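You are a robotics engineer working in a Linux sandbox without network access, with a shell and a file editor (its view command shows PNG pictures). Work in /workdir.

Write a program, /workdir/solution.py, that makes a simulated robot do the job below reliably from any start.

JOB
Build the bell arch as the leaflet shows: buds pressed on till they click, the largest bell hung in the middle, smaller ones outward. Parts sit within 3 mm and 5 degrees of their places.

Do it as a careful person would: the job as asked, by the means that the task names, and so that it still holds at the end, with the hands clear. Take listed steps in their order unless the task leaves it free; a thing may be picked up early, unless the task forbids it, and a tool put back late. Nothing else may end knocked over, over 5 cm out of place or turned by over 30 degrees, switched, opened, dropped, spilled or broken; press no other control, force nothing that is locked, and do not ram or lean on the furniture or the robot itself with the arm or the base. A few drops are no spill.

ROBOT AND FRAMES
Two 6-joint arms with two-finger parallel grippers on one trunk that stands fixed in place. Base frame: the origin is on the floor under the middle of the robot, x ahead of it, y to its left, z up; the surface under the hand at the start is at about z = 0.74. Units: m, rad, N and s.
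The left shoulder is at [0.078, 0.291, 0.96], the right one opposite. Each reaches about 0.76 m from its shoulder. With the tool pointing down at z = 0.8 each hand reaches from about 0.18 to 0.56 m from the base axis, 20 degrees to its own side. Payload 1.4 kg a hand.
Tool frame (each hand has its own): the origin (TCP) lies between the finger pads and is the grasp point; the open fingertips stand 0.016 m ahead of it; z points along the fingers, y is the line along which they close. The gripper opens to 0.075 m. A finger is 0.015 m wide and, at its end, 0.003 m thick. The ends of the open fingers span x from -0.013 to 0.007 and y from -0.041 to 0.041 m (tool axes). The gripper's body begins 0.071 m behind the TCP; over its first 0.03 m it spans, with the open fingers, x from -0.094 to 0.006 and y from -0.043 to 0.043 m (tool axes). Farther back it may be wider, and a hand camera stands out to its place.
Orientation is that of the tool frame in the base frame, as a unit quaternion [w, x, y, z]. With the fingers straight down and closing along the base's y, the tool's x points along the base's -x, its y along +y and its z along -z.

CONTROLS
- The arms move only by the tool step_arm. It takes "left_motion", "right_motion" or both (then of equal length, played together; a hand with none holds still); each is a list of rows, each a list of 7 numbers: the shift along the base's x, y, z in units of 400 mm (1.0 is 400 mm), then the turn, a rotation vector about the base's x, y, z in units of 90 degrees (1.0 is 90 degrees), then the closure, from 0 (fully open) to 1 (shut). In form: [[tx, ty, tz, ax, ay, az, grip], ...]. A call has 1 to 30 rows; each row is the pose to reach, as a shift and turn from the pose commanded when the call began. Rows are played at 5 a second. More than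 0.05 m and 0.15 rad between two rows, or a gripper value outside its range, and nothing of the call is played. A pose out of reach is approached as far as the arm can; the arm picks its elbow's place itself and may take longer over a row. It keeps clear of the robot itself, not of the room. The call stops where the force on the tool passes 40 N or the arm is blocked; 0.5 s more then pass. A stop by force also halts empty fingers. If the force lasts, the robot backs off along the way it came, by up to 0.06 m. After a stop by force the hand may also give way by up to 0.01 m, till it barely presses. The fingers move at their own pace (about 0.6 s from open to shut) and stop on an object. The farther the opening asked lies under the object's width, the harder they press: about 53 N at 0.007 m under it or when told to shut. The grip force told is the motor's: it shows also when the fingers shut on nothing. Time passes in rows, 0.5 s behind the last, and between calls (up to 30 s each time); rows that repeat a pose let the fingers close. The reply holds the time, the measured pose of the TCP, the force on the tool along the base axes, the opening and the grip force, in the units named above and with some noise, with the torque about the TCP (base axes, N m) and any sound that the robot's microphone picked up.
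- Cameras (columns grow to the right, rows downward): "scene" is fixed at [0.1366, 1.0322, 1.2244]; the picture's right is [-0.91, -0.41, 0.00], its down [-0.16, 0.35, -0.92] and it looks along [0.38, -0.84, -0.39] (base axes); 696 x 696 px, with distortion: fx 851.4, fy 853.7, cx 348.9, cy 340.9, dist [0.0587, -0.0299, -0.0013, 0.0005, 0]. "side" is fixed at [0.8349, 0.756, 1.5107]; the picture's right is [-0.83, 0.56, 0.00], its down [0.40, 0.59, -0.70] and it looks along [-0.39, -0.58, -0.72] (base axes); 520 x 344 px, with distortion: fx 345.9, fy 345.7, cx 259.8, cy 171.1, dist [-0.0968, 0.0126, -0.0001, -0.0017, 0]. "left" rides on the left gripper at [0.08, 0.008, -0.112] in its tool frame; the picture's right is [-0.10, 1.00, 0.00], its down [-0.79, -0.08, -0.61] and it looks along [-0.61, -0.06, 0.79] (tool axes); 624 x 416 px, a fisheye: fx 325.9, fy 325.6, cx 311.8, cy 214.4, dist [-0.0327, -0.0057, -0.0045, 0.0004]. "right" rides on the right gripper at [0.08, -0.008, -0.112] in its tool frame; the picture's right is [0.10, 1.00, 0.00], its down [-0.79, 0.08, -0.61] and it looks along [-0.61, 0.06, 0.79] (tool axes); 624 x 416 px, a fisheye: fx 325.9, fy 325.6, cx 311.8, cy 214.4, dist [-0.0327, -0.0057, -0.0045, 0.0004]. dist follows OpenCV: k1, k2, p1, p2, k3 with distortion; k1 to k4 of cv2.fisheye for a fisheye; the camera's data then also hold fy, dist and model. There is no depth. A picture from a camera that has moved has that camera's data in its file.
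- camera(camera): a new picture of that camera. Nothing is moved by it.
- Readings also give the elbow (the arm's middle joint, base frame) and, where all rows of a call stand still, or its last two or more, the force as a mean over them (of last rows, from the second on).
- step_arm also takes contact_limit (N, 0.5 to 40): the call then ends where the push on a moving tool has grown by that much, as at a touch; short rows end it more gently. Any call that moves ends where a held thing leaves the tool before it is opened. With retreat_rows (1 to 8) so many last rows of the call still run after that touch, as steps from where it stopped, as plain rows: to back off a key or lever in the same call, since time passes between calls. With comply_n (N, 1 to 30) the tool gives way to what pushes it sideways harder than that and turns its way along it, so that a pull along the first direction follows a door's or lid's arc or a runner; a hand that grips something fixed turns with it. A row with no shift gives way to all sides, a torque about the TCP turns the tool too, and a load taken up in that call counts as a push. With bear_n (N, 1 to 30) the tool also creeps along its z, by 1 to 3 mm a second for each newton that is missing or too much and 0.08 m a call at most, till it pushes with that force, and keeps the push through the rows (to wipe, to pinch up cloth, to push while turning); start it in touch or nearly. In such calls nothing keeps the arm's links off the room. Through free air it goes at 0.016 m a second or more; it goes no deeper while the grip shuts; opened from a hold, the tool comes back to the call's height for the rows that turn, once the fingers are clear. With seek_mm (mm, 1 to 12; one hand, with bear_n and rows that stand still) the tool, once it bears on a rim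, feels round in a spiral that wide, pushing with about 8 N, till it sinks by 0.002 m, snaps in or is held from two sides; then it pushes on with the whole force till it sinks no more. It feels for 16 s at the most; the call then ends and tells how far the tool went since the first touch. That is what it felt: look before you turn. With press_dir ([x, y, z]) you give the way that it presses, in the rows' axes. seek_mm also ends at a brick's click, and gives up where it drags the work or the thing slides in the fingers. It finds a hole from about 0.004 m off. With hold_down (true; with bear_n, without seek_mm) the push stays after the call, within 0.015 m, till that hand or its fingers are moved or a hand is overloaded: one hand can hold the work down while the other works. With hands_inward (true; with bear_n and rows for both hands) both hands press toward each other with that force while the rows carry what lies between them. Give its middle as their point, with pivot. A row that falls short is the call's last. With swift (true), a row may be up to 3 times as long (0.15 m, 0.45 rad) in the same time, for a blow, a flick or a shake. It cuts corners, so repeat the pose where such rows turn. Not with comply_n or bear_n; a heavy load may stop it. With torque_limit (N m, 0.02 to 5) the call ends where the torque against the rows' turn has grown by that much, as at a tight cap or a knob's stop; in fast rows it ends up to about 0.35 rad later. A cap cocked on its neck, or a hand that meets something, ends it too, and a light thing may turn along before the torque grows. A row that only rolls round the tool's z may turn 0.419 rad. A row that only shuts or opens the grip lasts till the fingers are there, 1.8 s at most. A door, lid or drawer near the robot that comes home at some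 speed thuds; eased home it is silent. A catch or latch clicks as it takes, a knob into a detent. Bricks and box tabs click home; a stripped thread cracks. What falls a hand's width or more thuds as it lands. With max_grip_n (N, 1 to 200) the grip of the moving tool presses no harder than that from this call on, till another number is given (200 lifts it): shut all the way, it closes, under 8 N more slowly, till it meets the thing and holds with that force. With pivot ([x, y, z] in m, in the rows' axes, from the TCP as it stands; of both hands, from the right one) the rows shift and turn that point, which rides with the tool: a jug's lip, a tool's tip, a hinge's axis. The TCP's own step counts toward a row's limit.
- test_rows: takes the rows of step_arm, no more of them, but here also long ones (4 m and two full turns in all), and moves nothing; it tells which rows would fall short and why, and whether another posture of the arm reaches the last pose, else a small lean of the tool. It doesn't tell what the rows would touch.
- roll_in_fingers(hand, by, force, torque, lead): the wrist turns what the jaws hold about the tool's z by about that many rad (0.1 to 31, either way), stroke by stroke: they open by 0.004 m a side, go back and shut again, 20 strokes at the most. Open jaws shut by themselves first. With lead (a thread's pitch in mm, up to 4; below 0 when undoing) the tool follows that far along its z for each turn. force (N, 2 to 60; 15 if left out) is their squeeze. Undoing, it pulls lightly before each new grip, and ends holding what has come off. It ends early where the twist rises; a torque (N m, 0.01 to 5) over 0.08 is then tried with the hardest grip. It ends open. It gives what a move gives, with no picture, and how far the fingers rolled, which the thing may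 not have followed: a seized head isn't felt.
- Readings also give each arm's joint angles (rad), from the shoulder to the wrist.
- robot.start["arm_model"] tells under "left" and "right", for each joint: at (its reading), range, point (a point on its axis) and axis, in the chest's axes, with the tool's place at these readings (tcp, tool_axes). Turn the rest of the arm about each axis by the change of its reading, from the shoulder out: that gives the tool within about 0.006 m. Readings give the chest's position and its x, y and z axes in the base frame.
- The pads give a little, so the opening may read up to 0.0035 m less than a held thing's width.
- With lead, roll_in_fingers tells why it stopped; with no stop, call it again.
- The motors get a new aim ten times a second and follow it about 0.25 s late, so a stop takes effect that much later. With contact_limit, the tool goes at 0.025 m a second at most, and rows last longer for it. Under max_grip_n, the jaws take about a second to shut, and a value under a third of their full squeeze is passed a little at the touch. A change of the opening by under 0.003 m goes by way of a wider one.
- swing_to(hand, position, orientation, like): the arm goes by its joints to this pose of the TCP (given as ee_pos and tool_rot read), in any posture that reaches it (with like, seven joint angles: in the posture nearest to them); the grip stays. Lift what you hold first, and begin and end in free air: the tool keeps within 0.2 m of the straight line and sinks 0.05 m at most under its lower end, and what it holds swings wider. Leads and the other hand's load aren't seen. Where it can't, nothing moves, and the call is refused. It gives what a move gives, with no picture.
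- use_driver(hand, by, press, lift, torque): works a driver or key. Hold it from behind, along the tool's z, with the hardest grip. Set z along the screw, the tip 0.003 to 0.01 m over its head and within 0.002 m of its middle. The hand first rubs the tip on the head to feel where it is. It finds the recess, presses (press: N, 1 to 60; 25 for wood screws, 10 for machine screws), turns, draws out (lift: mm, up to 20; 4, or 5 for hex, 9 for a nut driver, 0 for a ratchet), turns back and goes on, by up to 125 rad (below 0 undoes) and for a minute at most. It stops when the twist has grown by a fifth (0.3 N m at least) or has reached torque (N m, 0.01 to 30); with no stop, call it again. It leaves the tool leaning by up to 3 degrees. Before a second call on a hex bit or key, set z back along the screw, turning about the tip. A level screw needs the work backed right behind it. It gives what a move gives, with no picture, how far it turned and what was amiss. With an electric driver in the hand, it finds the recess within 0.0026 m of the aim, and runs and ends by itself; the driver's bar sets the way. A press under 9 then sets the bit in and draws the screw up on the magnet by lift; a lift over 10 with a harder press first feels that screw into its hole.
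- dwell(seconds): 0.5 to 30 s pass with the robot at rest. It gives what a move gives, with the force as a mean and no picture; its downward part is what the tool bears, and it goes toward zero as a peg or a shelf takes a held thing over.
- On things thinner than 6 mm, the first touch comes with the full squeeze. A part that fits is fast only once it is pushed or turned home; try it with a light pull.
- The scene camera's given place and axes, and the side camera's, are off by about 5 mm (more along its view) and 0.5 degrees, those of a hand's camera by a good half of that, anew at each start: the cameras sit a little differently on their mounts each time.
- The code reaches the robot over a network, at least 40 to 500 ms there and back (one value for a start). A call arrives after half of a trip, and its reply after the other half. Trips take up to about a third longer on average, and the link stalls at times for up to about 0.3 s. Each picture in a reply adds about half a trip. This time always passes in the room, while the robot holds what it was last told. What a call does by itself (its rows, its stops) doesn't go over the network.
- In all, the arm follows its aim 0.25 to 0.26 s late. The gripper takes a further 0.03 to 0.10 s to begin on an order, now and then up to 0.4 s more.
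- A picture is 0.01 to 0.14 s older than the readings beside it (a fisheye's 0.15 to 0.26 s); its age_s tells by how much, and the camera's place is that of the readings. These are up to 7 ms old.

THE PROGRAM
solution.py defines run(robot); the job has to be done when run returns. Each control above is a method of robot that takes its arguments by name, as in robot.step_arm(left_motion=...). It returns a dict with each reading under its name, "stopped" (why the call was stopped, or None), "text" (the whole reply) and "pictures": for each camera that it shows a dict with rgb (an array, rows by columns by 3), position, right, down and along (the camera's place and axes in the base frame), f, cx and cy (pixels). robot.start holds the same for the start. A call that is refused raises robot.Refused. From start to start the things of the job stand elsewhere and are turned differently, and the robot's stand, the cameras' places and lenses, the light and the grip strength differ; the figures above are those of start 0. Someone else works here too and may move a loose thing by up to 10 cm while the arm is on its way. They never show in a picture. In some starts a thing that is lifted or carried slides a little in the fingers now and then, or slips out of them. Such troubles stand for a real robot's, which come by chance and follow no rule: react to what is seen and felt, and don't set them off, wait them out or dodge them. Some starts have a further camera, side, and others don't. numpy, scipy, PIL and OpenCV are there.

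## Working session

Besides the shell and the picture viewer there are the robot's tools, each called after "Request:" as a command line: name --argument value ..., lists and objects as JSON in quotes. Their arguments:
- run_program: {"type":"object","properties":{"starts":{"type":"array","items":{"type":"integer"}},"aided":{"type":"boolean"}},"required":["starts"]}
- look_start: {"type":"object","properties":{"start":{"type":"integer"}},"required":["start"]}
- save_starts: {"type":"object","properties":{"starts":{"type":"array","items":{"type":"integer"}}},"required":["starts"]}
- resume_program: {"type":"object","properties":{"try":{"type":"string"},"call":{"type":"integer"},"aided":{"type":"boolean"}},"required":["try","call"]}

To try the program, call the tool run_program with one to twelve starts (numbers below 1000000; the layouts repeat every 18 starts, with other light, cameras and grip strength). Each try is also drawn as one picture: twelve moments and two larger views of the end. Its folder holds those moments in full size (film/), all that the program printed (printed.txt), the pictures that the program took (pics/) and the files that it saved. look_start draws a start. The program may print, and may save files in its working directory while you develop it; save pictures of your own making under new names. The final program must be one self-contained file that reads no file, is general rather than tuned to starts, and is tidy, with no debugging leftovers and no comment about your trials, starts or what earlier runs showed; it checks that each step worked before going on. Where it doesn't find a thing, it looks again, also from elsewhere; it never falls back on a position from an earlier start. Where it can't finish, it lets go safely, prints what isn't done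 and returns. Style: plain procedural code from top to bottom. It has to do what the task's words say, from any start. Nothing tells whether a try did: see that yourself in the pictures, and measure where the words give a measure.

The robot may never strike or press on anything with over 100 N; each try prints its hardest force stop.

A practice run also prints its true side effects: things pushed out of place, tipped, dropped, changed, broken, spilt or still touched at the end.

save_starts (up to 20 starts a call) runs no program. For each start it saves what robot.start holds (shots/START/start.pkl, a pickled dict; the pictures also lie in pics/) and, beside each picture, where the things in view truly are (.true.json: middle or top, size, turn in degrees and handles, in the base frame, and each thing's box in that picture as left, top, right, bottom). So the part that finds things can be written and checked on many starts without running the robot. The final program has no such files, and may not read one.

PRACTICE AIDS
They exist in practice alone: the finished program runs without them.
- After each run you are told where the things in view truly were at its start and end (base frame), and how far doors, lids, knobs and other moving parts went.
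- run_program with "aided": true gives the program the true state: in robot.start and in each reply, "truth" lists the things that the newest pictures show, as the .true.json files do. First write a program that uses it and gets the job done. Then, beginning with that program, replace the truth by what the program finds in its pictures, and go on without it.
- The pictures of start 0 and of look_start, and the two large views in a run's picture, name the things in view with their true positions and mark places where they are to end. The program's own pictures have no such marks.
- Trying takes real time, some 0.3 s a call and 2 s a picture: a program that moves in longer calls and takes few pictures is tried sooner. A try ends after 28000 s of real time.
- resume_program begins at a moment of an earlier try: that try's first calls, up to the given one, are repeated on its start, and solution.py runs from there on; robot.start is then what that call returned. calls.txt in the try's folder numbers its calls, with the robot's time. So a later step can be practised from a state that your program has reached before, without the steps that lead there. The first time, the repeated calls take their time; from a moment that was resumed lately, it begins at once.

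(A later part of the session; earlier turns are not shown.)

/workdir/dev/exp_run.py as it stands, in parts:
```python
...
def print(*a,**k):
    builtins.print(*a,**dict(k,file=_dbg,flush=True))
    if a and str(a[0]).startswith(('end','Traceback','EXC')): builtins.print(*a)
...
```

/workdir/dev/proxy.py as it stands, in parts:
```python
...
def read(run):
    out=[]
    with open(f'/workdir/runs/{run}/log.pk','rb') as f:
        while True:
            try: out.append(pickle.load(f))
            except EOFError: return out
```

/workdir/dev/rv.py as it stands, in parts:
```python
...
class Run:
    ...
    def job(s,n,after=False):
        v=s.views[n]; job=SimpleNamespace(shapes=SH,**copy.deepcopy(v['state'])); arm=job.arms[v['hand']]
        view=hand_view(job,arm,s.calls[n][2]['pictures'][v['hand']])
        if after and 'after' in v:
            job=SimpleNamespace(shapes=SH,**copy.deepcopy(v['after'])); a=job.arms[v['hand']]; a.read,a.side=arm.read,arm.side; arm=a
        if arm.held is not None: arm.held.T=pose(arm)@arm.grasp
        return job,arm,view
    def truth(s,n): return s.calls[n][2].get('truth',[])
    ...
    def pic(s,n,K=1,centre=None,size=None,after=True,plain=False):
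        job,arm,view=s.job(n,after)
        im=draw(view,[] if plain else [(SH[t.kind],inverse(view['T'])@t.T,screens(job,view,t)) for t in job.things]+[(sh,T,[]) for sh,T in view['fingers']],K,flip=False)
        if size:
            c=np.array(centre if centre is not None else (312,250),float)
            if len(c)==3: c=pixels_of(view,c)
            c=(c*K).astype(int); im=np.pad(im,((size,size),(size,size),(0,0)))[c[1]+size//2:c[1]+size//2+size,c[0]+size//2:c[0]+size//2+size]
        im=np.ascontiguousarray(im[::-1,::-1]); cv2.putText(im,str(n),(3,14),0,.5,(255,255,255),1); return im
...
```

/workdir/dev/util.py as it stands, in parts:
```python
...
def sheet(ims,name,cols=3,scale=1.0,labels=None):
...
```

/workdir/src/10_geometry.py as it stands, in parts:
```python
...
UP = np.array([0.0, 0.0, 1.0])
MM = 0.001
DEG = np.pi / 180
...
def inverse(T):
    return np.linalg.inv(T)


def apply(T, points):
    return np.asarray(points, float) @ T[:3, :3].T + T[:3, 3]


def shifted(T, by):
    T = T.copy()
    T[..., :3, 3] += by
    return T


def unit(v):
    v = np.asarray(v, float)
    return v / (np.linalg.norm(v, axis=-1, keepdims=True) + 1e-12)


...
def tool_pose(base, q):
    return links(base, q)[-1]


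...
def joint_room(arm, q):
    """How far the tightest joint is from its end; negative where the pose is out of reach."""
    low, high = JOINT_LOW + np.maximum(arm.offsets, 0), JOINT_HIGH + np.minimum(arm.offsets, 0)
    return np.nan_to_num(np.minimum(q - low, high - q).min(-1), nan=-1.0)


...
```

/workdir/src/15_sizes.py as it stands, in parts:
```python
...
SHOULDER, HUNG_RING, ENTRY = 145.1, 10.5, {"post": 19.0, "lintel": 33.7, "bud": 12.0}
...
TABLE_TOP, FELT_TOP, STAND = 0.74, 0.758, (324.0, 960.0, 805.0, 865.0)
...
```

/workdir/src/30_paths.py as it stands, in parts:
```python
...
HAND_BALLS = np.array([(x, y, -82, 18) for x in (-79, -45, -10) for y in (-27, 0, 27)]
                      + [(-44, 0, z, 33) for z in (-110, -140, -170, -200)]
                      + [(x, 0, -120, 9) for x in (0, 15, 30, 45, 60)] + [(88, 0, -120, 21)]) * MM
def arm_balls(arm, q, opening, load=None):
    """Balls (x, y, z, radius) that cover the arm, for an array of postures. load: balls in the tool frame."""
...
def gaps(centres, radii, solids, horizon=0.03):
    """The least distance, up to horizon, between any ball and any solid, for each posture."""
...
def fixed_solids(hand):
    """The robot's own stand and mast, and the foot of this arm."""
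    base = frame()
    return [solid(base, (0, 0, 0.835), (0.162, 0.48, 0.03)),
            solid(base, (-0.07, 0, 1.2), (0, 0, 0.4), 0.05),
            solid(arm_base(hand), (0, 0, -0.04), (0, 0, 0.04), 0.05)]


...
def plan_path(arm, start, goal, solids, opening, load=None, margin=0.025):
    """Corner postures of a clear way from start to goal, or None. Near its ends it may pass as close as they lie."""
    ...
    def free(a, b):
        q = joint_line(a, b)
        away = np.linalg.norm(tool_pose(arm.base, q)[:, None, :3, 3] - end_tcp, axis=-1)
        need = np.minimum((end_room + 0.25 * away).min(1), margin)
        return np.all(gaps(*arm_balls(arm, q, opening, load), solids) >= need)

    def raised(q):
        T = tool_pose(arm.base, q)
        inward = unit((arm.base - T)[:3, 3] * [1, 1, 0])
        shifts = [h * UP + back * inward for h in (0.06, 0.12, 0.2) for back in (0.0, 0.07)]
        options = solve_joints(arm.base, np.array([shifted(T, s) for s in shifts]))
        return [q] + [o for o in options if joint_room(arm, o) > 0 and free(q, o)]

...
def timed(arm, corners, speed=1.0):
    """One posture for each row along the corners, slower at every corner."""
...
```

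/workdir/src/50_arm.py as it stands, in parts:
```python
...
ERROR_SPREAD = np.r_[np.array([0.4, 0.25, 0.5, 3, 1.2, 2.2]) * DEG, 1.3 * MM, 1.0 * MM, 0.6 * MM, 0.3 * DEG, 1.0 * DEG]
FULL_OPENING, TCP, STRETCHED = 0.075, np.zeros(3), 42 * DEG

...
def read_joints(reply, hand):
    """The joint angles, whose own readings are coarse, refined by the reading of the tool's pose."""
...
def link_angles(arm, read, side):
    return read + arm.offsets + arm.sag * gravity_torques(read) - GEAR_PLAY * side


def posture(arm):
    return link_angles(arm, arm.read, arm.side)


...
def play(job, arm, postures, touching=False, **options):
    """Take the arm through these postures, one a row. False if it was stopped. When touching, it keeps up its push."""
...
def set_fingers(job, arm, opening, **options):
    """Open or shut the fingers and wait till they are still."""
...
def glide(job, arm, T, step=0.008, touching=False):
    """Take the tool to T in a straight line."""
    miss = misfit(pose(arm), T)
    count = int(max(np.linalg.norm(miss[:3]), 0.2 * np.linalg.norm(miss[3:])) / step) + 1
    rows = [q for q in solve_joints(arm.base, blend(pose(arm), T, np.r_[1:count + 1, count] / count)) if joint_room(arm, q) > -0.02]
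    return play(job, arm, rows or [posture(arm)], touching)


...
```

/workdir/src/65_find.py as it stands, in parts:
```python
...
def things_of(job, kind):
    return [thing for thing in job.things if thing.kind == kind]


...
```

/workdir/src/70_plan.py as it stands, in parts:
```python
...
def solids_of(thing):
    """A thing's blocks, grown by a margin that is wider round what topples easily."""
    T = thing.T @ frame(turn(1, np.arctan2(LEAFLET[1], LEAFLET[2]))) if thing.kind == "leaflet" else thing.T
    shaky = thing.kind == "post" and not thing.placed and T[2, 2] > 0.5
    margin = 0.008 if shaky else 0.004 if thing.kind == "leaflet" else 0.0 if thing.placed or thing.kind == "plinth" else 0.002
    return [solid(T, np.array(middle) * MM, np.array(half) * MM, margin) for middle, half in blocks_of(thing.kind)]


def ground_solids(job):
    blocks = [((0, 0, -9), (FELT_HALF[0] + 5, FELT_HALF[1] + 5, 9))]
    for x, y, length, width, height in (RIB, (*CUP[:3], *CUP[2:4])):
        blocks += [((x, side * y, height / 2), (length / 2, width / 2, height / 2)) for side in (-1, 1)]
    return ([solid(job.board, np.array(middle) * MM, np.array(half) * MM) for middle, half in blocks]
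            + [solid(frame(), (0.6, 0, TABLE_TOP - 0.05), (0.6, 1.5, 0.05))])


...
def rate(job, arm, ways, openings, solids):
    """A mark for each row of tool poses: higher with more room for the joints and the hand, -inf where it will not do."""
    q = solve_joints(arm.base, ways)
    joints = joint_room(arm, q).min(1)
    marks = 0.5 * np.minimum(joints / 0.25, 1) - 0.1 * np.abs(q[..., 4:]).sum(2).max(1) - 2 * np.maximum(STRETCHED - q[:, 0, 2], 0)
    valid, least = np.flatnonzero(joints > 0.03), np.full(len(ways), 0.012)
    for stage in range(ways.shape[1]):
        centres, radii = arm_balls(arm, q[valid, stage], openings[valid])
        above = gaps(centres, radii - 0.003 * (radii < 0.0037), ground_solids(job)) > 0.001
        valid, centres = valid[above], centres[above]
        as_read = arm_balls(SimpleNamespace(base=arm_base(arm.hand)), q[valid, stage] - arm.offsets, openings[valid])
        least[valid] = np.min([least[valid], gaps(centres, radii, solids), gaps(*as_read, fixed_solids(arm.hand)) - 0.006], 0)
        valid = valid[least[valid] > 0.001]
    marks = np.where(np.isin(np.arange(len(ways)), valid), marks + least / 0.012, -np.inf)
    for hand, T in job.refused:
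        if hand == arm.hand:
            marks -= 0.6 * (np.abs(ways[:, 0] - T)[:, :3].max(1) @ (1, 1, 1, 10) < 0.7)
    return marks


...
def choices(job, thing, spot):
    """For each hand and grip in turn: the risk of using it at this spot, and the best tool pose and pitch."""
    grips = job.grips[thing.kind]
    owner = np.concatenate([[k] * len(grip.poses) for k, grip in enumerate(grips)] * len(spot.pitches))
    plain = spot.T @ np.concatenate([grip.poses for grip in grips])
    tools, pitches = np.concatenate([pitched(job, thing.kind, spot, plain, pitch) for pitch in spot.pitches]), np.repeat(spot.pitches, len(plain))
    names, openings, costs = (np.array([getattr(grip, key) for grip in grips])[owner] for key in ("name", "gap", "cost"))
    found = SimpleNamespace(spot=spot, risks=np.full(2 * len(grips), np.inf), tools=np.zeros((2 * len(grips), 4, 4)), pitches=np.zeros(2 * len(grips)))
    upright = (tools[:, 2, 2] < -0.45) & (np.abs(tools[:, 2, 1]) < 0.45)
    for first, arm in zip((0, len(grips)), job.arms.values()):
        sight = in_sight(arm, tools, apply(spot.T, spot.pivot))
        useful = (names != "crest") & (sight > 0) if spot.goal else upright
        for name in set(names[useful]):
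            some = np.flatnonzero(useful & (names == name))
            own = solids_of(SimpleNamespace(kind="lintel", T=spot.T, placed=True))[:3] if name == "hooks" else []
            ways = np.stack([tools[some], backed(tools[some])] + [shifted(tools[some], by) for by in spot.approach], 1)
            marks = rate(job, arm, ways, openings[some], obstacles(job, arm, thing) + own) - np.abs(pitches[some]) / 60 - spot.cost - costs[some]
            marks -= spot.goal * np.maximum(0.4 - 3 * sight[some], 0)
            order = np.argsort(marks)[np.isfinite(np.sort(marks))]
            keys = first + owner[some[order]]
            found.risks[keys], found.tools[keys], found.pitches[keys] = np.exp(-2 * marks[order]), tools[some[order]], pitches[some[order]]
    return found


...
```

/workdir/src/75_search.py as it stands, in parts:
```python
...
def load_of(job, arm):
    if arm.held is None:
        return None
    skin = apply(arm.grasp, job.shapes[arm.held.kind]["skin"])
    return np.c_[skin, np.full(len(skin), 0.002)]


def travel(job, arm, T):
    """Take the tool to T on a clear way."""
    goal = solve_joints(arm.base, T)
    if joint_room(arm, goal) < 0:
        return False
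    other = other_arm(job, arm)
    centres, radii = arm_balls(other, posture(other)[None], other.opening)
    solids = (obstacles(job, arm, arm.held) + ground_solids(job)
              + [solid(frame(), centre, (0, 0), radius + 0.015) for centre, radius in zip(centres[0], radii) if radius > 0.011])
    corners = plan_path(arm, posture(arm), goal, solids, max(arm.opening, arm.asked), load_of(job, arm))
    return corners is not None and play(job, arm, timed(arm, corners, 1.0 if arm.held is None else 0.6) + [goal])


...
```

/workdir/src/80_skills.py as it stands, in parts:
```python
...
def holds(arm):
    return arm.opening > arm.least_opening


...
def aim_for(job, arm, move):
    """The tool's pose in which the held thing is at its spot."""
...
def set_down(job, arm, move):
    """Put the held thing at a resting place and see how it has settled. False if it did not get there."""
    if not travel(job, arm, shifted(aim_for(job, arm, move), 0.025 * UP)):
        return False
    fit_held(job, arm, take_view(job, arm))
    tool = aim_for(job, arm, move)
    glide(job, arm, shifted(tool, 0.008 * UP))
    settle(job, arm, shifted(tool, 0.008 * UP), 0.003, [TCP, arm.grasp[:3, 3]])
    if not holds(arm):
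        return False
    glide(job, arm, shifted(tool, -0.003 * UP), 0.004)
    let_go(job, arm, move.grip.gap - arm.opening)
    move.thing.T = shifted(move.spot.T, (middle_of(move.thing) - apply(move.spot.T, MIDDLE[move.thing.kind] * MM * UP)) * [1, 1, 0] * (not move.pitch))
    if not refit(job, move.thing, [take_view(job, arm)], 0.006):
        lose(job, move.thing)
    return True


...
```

View /workdir/tmp/a.png

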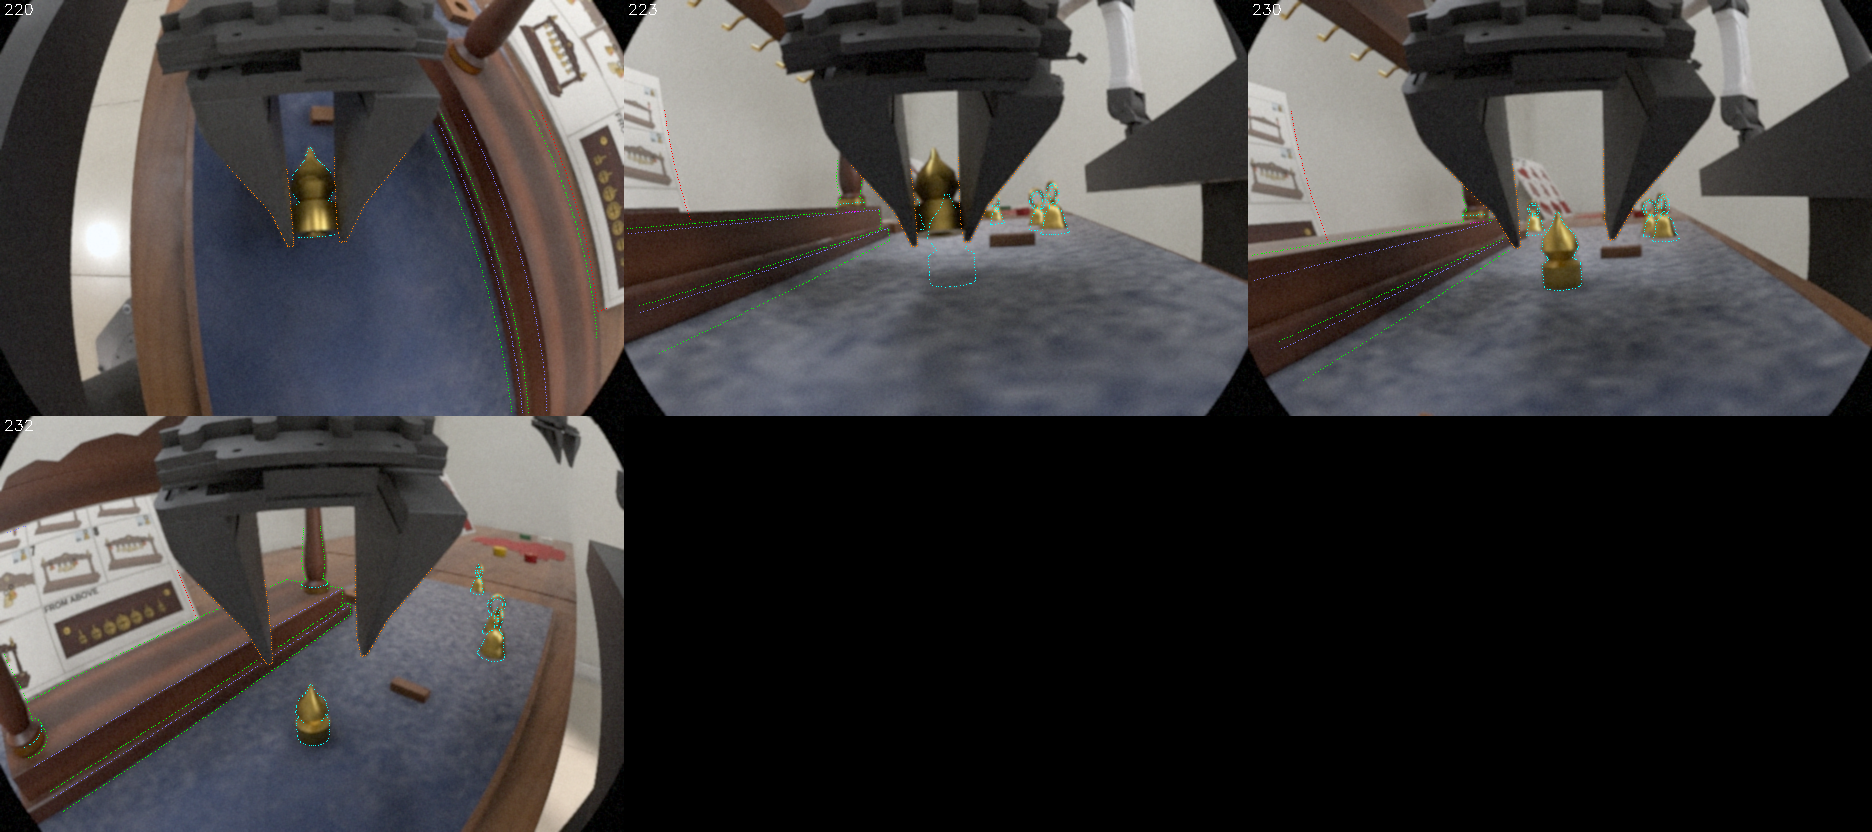

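```bash
cd /workdir/dev; cat > t86.py <<'E'
from rv import *
R=Run('012_start20'); job,arm,view=R.job(223)
for n in (222,224,225,226,227):
    r=R.calls[n][2]; q=link_angles(arm,read_joints(r,'left'),arm.side); c,rad=arm_balls(arm,q[None],arm.opening); T=tool_pose(arm.base,q)
    low=c[0,:,2]-rad-FELT_TOP; o=np.argsort(low)[:4]
    print(n,[( (apply(inverse(T),c[0,k])*1000).round().tolist(),round(rad[k]*1000),round(low[k]*1000,1)) for k in o],T[:3,2],T[:3,1], 'plinth',gaps(c,rad,solids_of(things_of(job,'plinth')[0])),'rest',gaps(c,rad,ground_solids(job)[1:]),gaps(c,rad,fixed_solids('left')))
print((arm.held.T[:3,3]), R.truth(223))
E
python t86.py | cut -c1-600
```

```text
222 [([88.0, 0.0, -120.0], 21, np.float64(14.4)), ([4.0, 13.0, 13.0], 3, np.float64(20.4)), ([4.0, -13.0, 13.0], 3, np.float64(20.5)), ([3.0, 14.0, 6.0], 4, np.float64(24.9))] [ 0.27 -0.76 -0.6 ] [ 0.94  0.34 -0.  ] plinth [0.03] rest [0.01] [0.03]
224 [([88.0, -0.0, -120.0], 21, np.float64(1.4)), ([4.0, 13.0, 13.0], 3, np.float64(7.0)), ([4.0, -13.0, 13.0], 3, np.float64(7.0)), ([3.0, 14.0, 6.0], 4, np.float64(11.5))] [ 0.26 -0.76 -0.6 ] [ 0.94  0.33 -0.  ] plinth [0.03] rest [-0.] [0.03]
225 [([88.0, 0.0, -120.0], 21, np.float64(2.2)), ([4.0, -13.0, 13.0], 3, np.float64(7.8)), ([4.0, 13.0, 13.0], 3, np.float64(7.9)), ([3.0, -14.0, 6.0], 4, np.float64(12.3))] [ 0.27 -0.76 -0.6 ] [0.94 0.33 0.  ] plinth [0.03] rest [0.] [0.03]
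226 [([88.0, 0.0, -120.0], 21, np.float64(0.2)), ([4.0, -13.0, 13.0], 3, np.float64(5.2)), ([4.0, 13.0, 13.0], 3, np.float64(5.2)), ([3.0, -14.0, 6.0], 4, np.float64(9.7))] [ 0.27 -0.75 -0.6 ] [0.94 0.33 0.  ] plinth [0.03] rest [-0.] [0.03]
227 [([88.0, 0.0, -120.0], 21, np.float64(1.9)), ([4.0, -13.0, 13.0], 3, np.float64(7.5)), ([4.0, 13.0, 13.0], 3, np.float64(7.6)), ([3.0, -14.0, 6.0], 4, np.float64(12.0))] [ 0.28 -0.75 -0.6 ] [0.94 0.35 0.01] plinth [0.03] rest [-0.] [0.03]
[0.34 0.19 0.78] [{'name': 'rosewood plinth', 'centre': [0.459, 0.2, 0.775], 'size': [0.39, 0.1, 0.035], 'yaw': 101.0, 'tilt': 0, 'foot_top_z': [0.758, 0.793]}, {'name': 'turned post', 'centre': [0.41, 0.358, 0.862], 'size': [0.03, 0.029, 0.179], 'yaw': 40.0, 'tilt': 0, 'foot_top_z': [0.773, 0.952]}, {'name': 'turned post', 'centre': [0.474, 0.035, 0.862], 'size': [0.03, 0.029, 0.179], 'yaw': 138.0, 'tilt': 0, 'foot_top_z': [0.773, 0.952]}, {'name': 'lintel', 'centre': [0.461, 0.2, 0.95], 'size': [0.37, 0.061, 0.064], 'yaw': 101.0, 'tilt': 0, 'foot_top_z': [0.918, 0.982]}, {'name': 'tiny brass
```

```bash
cd /workdir/dev; cat t75.py; python t75.py 012_start25:384:397 2>&1 | cut -c1-220; python t75.py 012_start20:680:692 2>&1 | cut -c1-220
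```

```text
from rv import *
def track(R):
    """true commanded joints by integrating rows; returns per call (hand, cmd rows, read)"""
    st=R.L[0][2]; C={h:tool_pose(arm_base(h),read_joints(st,h)) for h in HANDS}; rd={h:read_joints(st,h) for h in HANDS}; out={}
    for n,(name,kw,r) in R.calls.items():
        if name!='step_arm': continue
        h='left' if 'left_motion' in kw else 'right'; m=np.array(kw[h+'_motion'])
        T=frame(rotation(m[:,3:6]*np.pi/2)@C[h][:3,:3],C[h][:3,3]+0.4*m[:,:3]); q=read_joints(r,h); q0=solve_joints(arm_base(h),C[h])
        whole=not r['stopped'] and not any(' hand ' in k for k in r)
        C[h]=T[-1] if whole else tool_pose(arm_base(h),q)
        out[n]=(h,q0,solve_joints(arm_base(h),T),rd[h],q,whole); rd[h]=q
    return out
if __name__=='__main__':
  np.set_printoptions(precision=1,suppress=True,sign=' ')
  for spec in sys.argv[1:]:
    run,a,b=spec.split(':'); R=Run(run); o=track(R); print(spec)
    for n in range(int(a),int(b)+1):
        if n in o:
            h,c0,c,r0,r,w=o[n]; print(n,len(c),'read',r[1:4]/DEG,'dcmd',(c[-1]-c0)[:5]/DEG,'dread',(r-r0)[:5]/DEG,'lag',(c[-1]-r)[:5]/DEG)
        elif n in R.views:
            arm=R.views[n]['state']['arms'][R.views[n]['hand']]; print(n,'believed lag',(arm.command-arm.read)[:5]/DEG)
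012_start25:384:397
384 2 read [ 50.9  80.6  17.8] dcmd [ 0.  0.  0.  0. -0.] dread [-0. -0.  0. -0.  0.] lag [ 0.5  0.7  0.8  0.2  0.4]
385 6 read [ 48.3  78.5  23.2] dcmd [ 0.3 -5.7 -4.   5.7 -1.8] dread [ 0.2 -2.5 -2.2  5.3 -0.6] lag [ 0.6 -2.4 -1.   0.6 -0.7]
386 believed lag [ 0.2 -2.1 -1.3  1.  -0.1]
387 24 read [ 53.5  25.7  78.6] dcmd [ 18.4   8.7 -52.8  54.4 -20.7] dread [ 19.3   5.2 -52.8  55.5 -21.8] lag [-0.3  1.1 -1.1 -0.5  0.3]
388 3 read [ 55.   21.9  83.4] dcmd [ 0.1  0.1  0.   3.8 -2. ] dread [-0.   1.5 -3.8  4.8 -0.7] lag [-0.2 -0.4  2.8 -1.5 -1. ]
389 3 read [ 56.4  22.1  83.2] dcmd [ 0.   1.7 -0.5 -0.8  1.6] dread [-0.   1.3  0.2 -0.2  0.2] lag [-0.2 -0.   2.1 -2.1  0.4]
390 3 read [ 56.9  20.7  80.9] dcmd [ 0.   0.9 -4.4 -0.5  0.4] dread [ 0.   0.5 -1.5 -2.3  0.3] lag [-0.2  0.3 -0.9 -0.3  0.6]
391 3 read [ 56.9  19.   83.7] dcmd [-0.   0.2 -0.5  3.   0. ] dread [-0.   0.  -1.6  2.8  0.2] lag [-0.2  0.5  0.2 -0.1  0.4]
392 believed lag [-0.6 -1.  -1.   0.5  1.2]
393 3 read [ 57.1  18.8  82.4] dcmd [-0.9 -0.1  0.3 -2.2  0.6] dread [-0.7  0.2 -0.2 -1.3  0.5] lag [-0.3  0.3  0.7 -1.   0.6]
394 4 read [ 56.8  24.6  79.9] dcmd [ 0.2 -2.1  6.1 -2.4  0.3] dread [-0.  -0.3  5.7 -2.5  0.3] lag [-0.2 -1.5  1.  -1.   0.5]
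395 4 read [ 53.9  30.7  75.2] dcmd [ 0.  -3.6  6.4 -4.  -0. ] dread [ 0.  -2.8  6.2 -4.7  0.1] lag [-0.2 -2.3  1.2 -0.3  0.3]
396 3 read [ 52.   34.3  73.1] dcmd [-0.  -2.8  4.4 -2.8 -2.1] dread [-0.  -1.9  3.6 -2.1 -0.1] lag [-0.2 -3.1  2.  -1.  -1.7]
397 3 read [ 51.8  34.7  72.9] dcmd [ 0.  -0.8 -0.9  2.2  0. ] dread [ 0.  -0.3  0.4 -0.2 -0.1] lag [-0.2 -3.7  0.7  1.4 -1.6]
012_start20:680:692
680 6 read [ 59.2  51.7  48.9] dcmd [ 0.1 -4.6 -3.6  5.3 -0. ] dread [ 0.1 -1.  -4.3  5.7  0.1] lag [ 0.5  1.6 -5.4  3.7 -0.5]
681 believed lag [ 0.3 -2.5 -1.   1.1  0.6]
682 30 read [ 32.   49.7  45.7] dcmd [ 28.9 -26.7   1.8  -4.6  -4.2] dread [ 29.7 -27.2  -2.   -3.2  -2.7] lag [-0.3  2.1 -1.6  2.3 -2. ]
683 13 read [ 58.7  25.   79.3] dcmd [-1.5  nan  nan  nan -9.4] dread [ -1.   26.7 -24.7  33.6 -10.6] lag [-0.8  nan  nan  nan -0.8]
684 3 read [ 59.   26.3  79.8] dcmd [ 0.   nan  nan  nan  1.5] dread [-0.   0.3  1.3  0.5  0.3] lag [-0.7  nan  nan  nan  0.3]
685 3 read [ 58.8  24.6  80.8] dcmd [ -0.  nan  nan  nan   0.] dread [-0.  -0.2 -1.7  1.   0.2] lag [-0.7  nan  nan  nan  0.1]
686 3 read [ 59.2  25.9  79.3] dcmd [ 0.   nan  nan  nan -1.5] dread [-0.   0.4  1.3 -1.5 -0.4] lag [-0.7  nan  nan  nan -1. ]
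687 3 read [ 58.2  23.7  79.9] dcmd [ -0.  nan  nan  nan   0.] dread [ 0.  -1.  -2.2  0.6 -0.2] lag [-0.7  nan  nan  nan -0.9]
688 believed lag [-0.6  1.3 -0.8  0.8 -0.5]
689 2 read [ 58.3  23.5  80.3] dcmd [ -0.  nan  nan  nan   0.] dread [-0.   0.1 -0.2  0.4 -0.1] lag [-0.7  nan  nan  nan -0.8]
690 30 read [ 40.5  43.2  46.4] dcmd [-1.5  nan  nan  nan 11.5] dread [ -2.  -17.7  19.7 -33.9  10.9] lag [-0.1  2.9 -0.8  0.1 -0.3]
691 17 read [ 56.7  57.2  44.3] dcmd [-27.2  18.8   9.8   0.4   3. ] dread [-27.   16.2  14.   -2.1   2.7] lag [-0.3  5.6 -4.9  2.6 -0. ]
692 believed lag [-0.4  1.5 -0.1 -0.3  0.9]
```

```bash
cd /workdir/dev; cat > t87.py <<'E'
from rv import *
for run in sorted(glob.glob('../runs/012_*')):
    R=Run(os.path.basename(run)); out=[]; last=None
    for n,v in R.views.items():
        if v['by'][-1]=='line_up':
            arm=v['state']['arms'][v['hand']]; key=(arm.held.kind,v['hand'],len([t for t in v['state']['things'] if t.placed]))
            if key!=last: out.append([key,n,arm.read[2]/DEG,0])
            last=key; out[-1][3]+=1; out[-1][2]=min(out[-1][2],arm.read[2]/DEG)
    print(run[-2:],' '.join(f"{k[0][:3]}{k[1][0]}{q:.0f}/{c}" for k,n,q,c in out))
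E
python t87.py; grep -A3 "^#3[789][0-9] " ../runs/012_start25/dbg.txt | cut -c1-120;  grep -B3 -A3 "^#6[6789][0-9] " ../runs/012_start20/dbg.txt | cut -c1-120
```

```text
18 posl133/3 posr107/2 linl101/2 budl39/2 budl64/2 larl109/1 medl111/1 medr106/2 smal111/2 smal111/2 tinl127/1 tinl103/1
19 posr51/3 posl79/2 linl91/6 budr60/2 budl77/2 larl148/2 medr70/2 medl103/2 smal110/1 smar95/1 tinr102/1 tinl125/2
20 posl106/2 posr109/3 linl69/2 budl56/2 budl91/2 larl76/1 medl83/1 medl64/1 smal85/2 smal74/2 tinl72/1 tinl24/4
22 posl76/3 posr110/2 linl107/6 budl59/2 budl75/2 larl115/1 medl118/1 medl111/1 smal119/1 smal106/1 tinr65/2 tinl130/2
23 posl51/6 posl80/9 linl60/3 budr40/2 budl43/3 larl74/1 medl81/1 medr52/1 smar51/1 smal86/1 tinr81/1 tinl104/1
25 posl83/2 posr97/2 linl99/3 budl19/2 budl82/2 larl108/1 medl114/1 medl112/2 smal117/1 smal93/2 tinl120/1 tinr71/2
26 posl77/2 posl148/3 linl112/2 budl87/2 budl72/3 larl128/1 medl130/1 medl125/1 smal130/1 smal121/1 tinl138/1 tinr63/1
29 posl83/2 posr123/19 linl85/2 budr65/3 budl79/2 larl97/1 medl112/1 medr83/1 smal109/1 smar93/1 tinr112/1 tinl125/2
31 posr125/3
32 posl83/2 posr43/6 linl59/2 budr52/5 budl81/2 larl68/1 medl71/1 medl56/1 smal89/1 smal51/1 tinl74/3 tinl35/1
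34 posl78/2 posl75/3 linl118/3 budr37/5 budl85/3 larl127/1 medl129/1 medl125/1 smal129/1 smal122/1 tinl138/2 tinl125/1
35 posl72/2 posl98/2 linl111/3 budl71/2 budl94/2 larl129/1 medl131/1 medl124/2 smal125/1 smal118/2 tinr84/1 tinl144/2
#372 t567 r829 bud goal -1 left base 30 p0.0 m0.2 from [445. -69. 770.]
  take [0.4 0.  0.1] 20.9 0.7
  lower 0 0 True [-1.3  4.4 11.5] [-5.5  3.  -1.3] ['pop']
  check bud 0.57 91 [ 1.  -0.5  0.7] [ 0.4 -1.   0. ]
  check tiny 0.62 62 [-0.2 -0.4 -0.4] [ 1.1  0.6 -1.5]
#644 t1218 r1696 tiny rest right ring 30 p0.0 m1.2 from [ 355. -211.  769.]
  take [-1.1 -0.4  0.2] 21.5 0.74
#665 t1257 r1745 tiny goal 3 left ring 30 p12.0 m1.0 from [ 416. -121.  770.]
  take [-1.   0.2 -1.7] 21.5 0.72
  failed 0.0215 ['snap', 'thud']
#701 t1336 r1878 tiny rest left ring 30 p0.0 m7.1 from [ 414. -124.  771.]
```

```bash
cd /workdir/dev; sed -n '/upright/,$p' ../runs/012_start32/dbg.txt | cut -c1-150; cat > t88.py <<'E'
from rv import *
R=Run('012_start32'); ns=[n for n,v in R.views.items() if 'confirm' in v['by'] and n>900]; print(ns)
sheet([R.pic(n,1) for n in ns[:9]],'a',3,1)
E
python t88.py
```

```text
#862 upright
  crest 1.1550011493692547 left [-0.1  0.5 -0.9] 0.0015
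  lean 0.45 [-1.3 -0.5 -0.3] 0.27628735911126817
  pinched 0.0078 [ 5.4 -0.4 -0.4]
  lean 0.33 [-1.2  1.1 -0.8] 0.30699893432478476
  lean 0.57 [-2.2 -0.7 -0.4] 0.18900508044225425
  crest 1.1357429854050456 left [-0.1  0.5 -0.9] 0.0035
  lean 0.42 [-2.5 -1.1  1.6] 0.2728303195071678
  pinched 0.0081 [-1.2  1.2 -0.9]
  lean 0.37 [1.5 1.3 0.9] 0.30309714500401524
  lean 0.53 [-1.2  0.2 -0.9] 0.19323722161988588
  crest 1.1262747392344492 left [-0.1  0.5 -0.9] 0.0055
  lean 0.35 [-1.2 -0.6  0.3] 0.2736563800614261
  pinched 0.0078 [ 0.1  1.1 -0.2]
  lean 0.37 [3.  1.5 0.4] 0.302216824333615
  lean 0.53 [-1.4  0.2 -0.1] 0.19063805580470441
  check tiny 0.39 75 [  1.6 -10.4  -3.1] [13.4  1.   1.1]
  check tiny 0.27 57 [-0.4  0.2 -0.3] [-0.8  1.1  0.1]
  check tiny 0.43 22 [ 0.  -0.2 -1. ] [0.4 2.1 0.4]
  LOSE #922-1007 tiny [495. 297. 898.] False
  check small 0.0 0 [0. 0. 0.] [0. 0. 0.]
  check small 0.84 41 [4.3 0.7 0.3] [-1.1  3.8  0. ]
  check large 0.76 44 [3.6 1.3 1.4] [-1.4  2.7  0. ]
  check medium 0.8 29 [2.6 1.4 2.2] [-1.1  1.6  0. ]
  check medium 0.89 15 [-0.2 -0.2 -0.2] [ 0.1  0.5 -0. ]
  check medium 0.82 55 [ 4.5  0.9 -0.6] [-1.4  1.7 -0. ]
  check small 0.72 38 [ 4.8  1.1 -0.2] [-1.2  5.4 -0.3]
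  check medium 0.68 48 [ 6.5 -2.  -0.5] [1.4 7.8 0. ]
  check tiny 0.57 37 [ 4.6 -4.2 -0.9] [4.2 7.6 2.9]
Not done: 1 of 2 tiny
Not done: the arch was not seen to stand upright
end 1081 2130.8 2697 left ['tiny']
[918, 920, 922, 1009, 1012]
```

View /workdir/tmp/a.png

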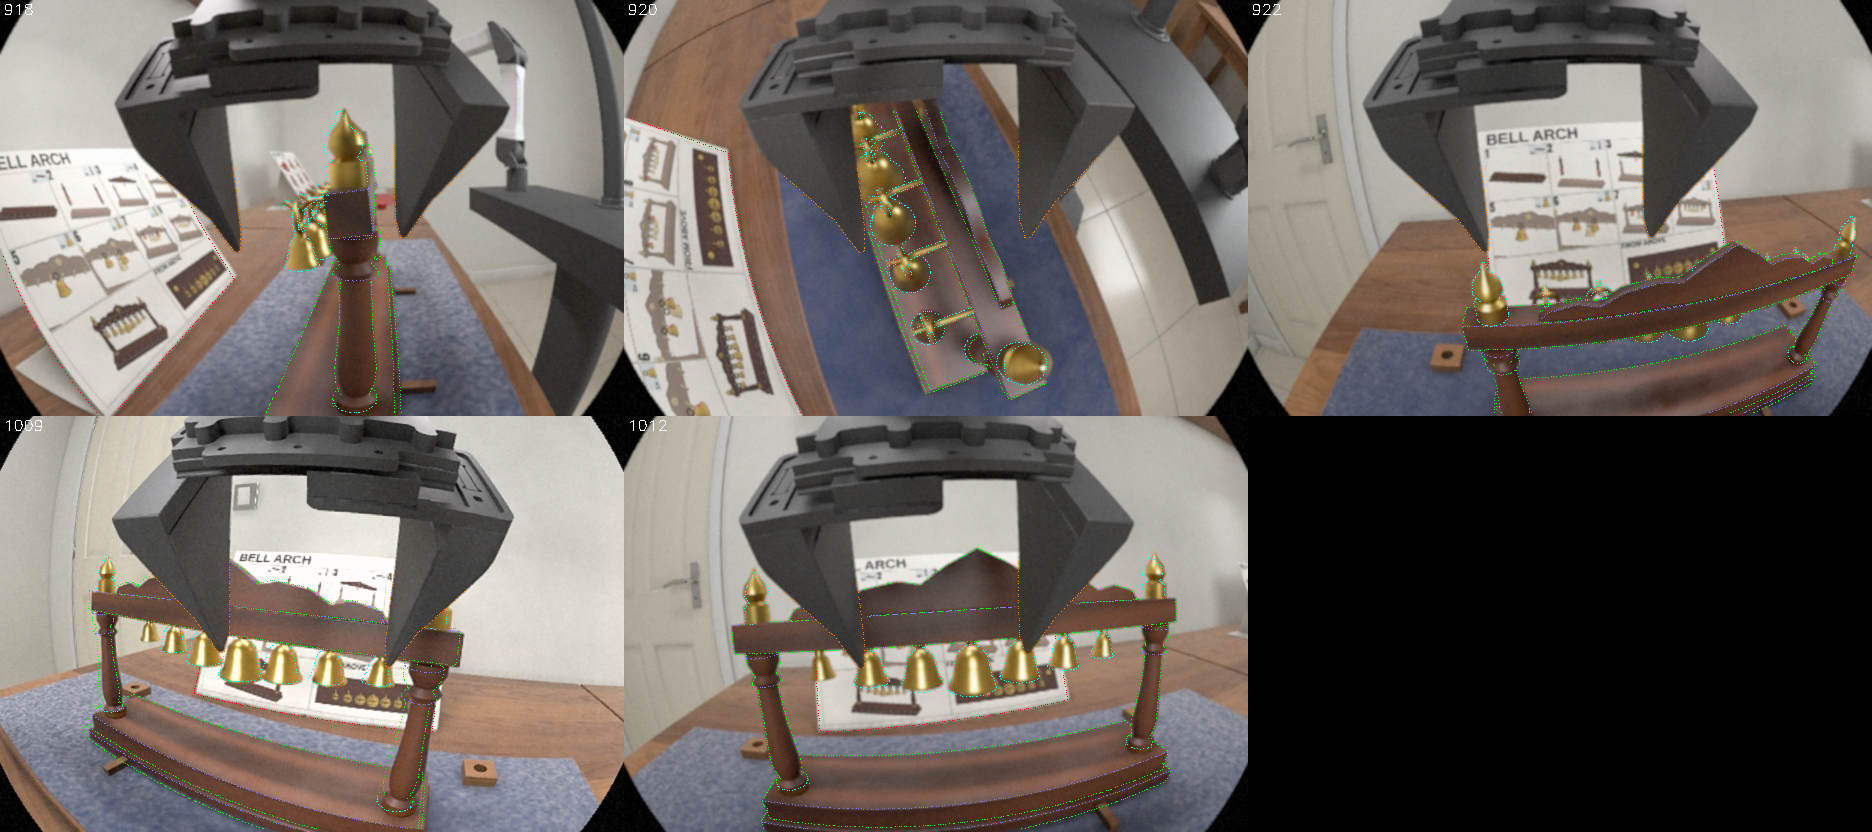

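```bash
cd /workdir && cp -r src tmp/src_ctx9 && python - <<'E'
def sub(p,a,b,n=1):
    s=open('src/'+p).read(); assert s.count(a)>=1,(p,a); assert n==0 or s.count(a)==n,(p,a,s.count(a)); open('src/'+p,'w').write(s.replace(a,b))
# reach, ground margin, view of the socket
sub('50_arm.py','np.zeros(3), 42 * DEG','np.zeros(3), 52 * DEG')
sub('70_plan.py','gaps(centres, radii - 0.003 * (radii < 0.0037), ground_solids(job)) > 0.001','gaps(centres, radii - 0.003 * (radii < 0.0037) + 0.006 * (radii > 0.015), ground_solids(job)) > 0.001')
sub('70_plan.py','''        useful = (names != "crest") & (sight > 0) if spot.goal else upright
''','''        steep = unit((tools @ arm.mount)[:, :3, 3] - spot.T[:3, 3] - ENTRY["post"] * MM * UP)[:, 2]
        useful = (names != "crest") & (sight > 0) if spot.goal else upright
''')
sub('70_plan.py','''            marks -= spot.goal * np.maximum(0.4 - 3 * sight[some], 0)
''','''            marks -= spot.goal * (np.maximum(0.4 - 3 * sight[some], 0) + (thing.kind == "post") * np.maximum(1.0 - 4 * steep[some], 0))
''')
sub('30_paths.py','if joint_room(arm, o) > 0 and free(q, o)]','if joint_room(arm, o) > 0.05 and free(q, o)]')
sub('75_search.py','''    corners = plan_path(arm, posture(arm), goal, solids, max(arm.opening, arm.asked), load_of(job, arm))
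    return corners is not None and play(job, arm, timed(arm, corners, 1.0 if arm.held is None else 0.6) + [goal])
''','''    for _ in range(2):
        corners = plan_path(arm, posture(arm), goal, solids, max(arm.opening, arm.asked), load_of(job, arm))
        if corners is None or play(job, arm, timed(arm, corners, 1.0 if arm.held is None else 0.6) + [goal]):
            return corners is not None
        if arm.held is not None:
            set_fingers(job, arm, 0.0)
            if not holds(arm):
                break
    return False
''')
sub('80_skills.py','''    tool = aim_for(job, arm, move)
    glide(job, arm, shifted(tool, 0.008 * UP))
''','''    tool = aim_for(job, arm, move)
    tool = shifted(tool, max(FELT_TOP + 0.006 - (apply(tool, HAND_BALLS[:, :3])[:, 2] - HAND_BALLS[:, 3]).min(), 0) * UP)
    glide(job, arm, shifted(tool, 0.008 * UP))
''')
E
grep -n "heard" src/*.py; cat dev/t24.py; python - <<'E'
import pickle,glob,sys
sys.path.insert(0,'/workdir/dev')
from rv import *
for run,ns in (('012_start18',[219]),('012_start20',[407,493]),('012_start22',[194]),('012_start32',[702,754,799])):
    R=Run(run)
    for n in ns:
        k=max(k for k in R.views if k<=n); v=R.views[k]; print(run,n,v['state']['arms'][v['hand']].held and v['state']['arms'][v['hand']].held.kind,R.calls[n][2]['stopped'][:200],[ (R.calls[m][2].get(v['hand']+'_gripper_width'),R.calls[m][2].get('heard')) for m in (n,n+1,n+2)])
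E
```

```text
src/50_arm.py:49:                          asked=FULL_OPENING, opening=reply[hand + "_gripper_width"], force=np.zeros(3), heard="", held=None)
src/50_arm.py:108:    arm.force, arm.heard = np.array(reply[arm.hand + "_ft_force"]), arm.heard + " " + reply.get("heard", "")
src/80_skills.py:212:    """Whether a click was heard, and no pop after it."""
src/80_skills.py:213:    return max(arm.heard.rfind("snap"), arm.heard.rfind("click")) > arm.heard.rfind("pop")
src/80_skills.py:244:        points, arm.heard = key_points(arm, move.spot), ""
src/80_skills.py:246:        print("  lower", ahead, aside, entered, misfit(pose(arm), tool, points.mean(0))[:3] * 1000, arm.force, arm.heard.split())
src/80_skills.py:339:    print("  failed", arm.opening, arm.heard.split())
from top import *
def label(m):
    g=m.grip; return f"{m.thing.kind[:2]}{'' if m.spot.goal else '~' if m.spot.T[2,2]>.9 else '_'}{m.hand[0].upper()}{g.name[0]}{g.tilt}"+(f'p{m.pitch:.0f}' if m.pitch else '')+(f'({m.risk:.1f})' if m.risk>.6 else '')
def simulate(n,job=None,until=None):
    job=job or load_world(n); out=[]; t0=time.time()
    for kind in STEPS:
        if kind==until: return job
        for it in range(12):
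            if all(t.placed for t in things_of(job,kind)): break
            m=next_move(job,kind)
            if m is None:
                t=[t for t in things_of(job,kind) if not t.placed][0]; g=goals_of(job,kind)[0]
                out.append(f'{kind}:FAIL(take{np.isfinite(choices(job,t,lying_at(t.T)).risks).sum()},leave{np.isfinite(choices(job,t,g).risks).sum()})'); t.T,t.placed,t.slot=g.T,True,g.slot; continue
            out.append(label(m)); m.thing.T=m.spot.T; m.thing.moves+=1
            if m.spot.goal: m.thing.placed,m.thing.slot=True,m.spot.slot
    print(n,f'{time.time()-t0:.0f}s',*out,flush=True)
if __name__=='__main__':
    for n in [int(a) for a in sys.argv[1:]]: simulate(n)
012_start18 219 large stopped in row 11 (left hand): the held thing left the tool; the commanded pose is now the measured one [(0.0, 'thud'), (0.0, None), (0.0301, None)]
012_start20 407 medium stopped in row 11 (right hand): the held thing left the tool; the commanded pose is now the measured one [(0.0011, None), (0.0011, None), (0.0311, None)]
012_start20 493 small stopped in row 30 (left hand): the held thing left the tool; the commanded pose is now the measured one [(0.0, 'thud'), (0.0, None), (0.03, None)]
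012_start22 194 bud stopped in row 9 (left hand): the held thing left the tool; the commanded pose is now the measured one [(0.0, None), (0.0, None), (0.03, None)]
012_start32 702 tiny stopped in row 5 (left hand): the held thing left the tool; the commanded pose is now the measured one [(0.0078, 'thud'), (0.0, None), (0.03, None)]
012_start32 754 tiny stopped in row 24 (left hand): the held thing left the tool; the commanded pose is now the measured one [(0.0104, None), (0.0, None), (0.03, None)]
012_start32 799 None stopped in row 6 (left hand): the held thing left the tool; the commanded pose is now the measured one [(0.0, None), (None, None), (0.0, None)]
```

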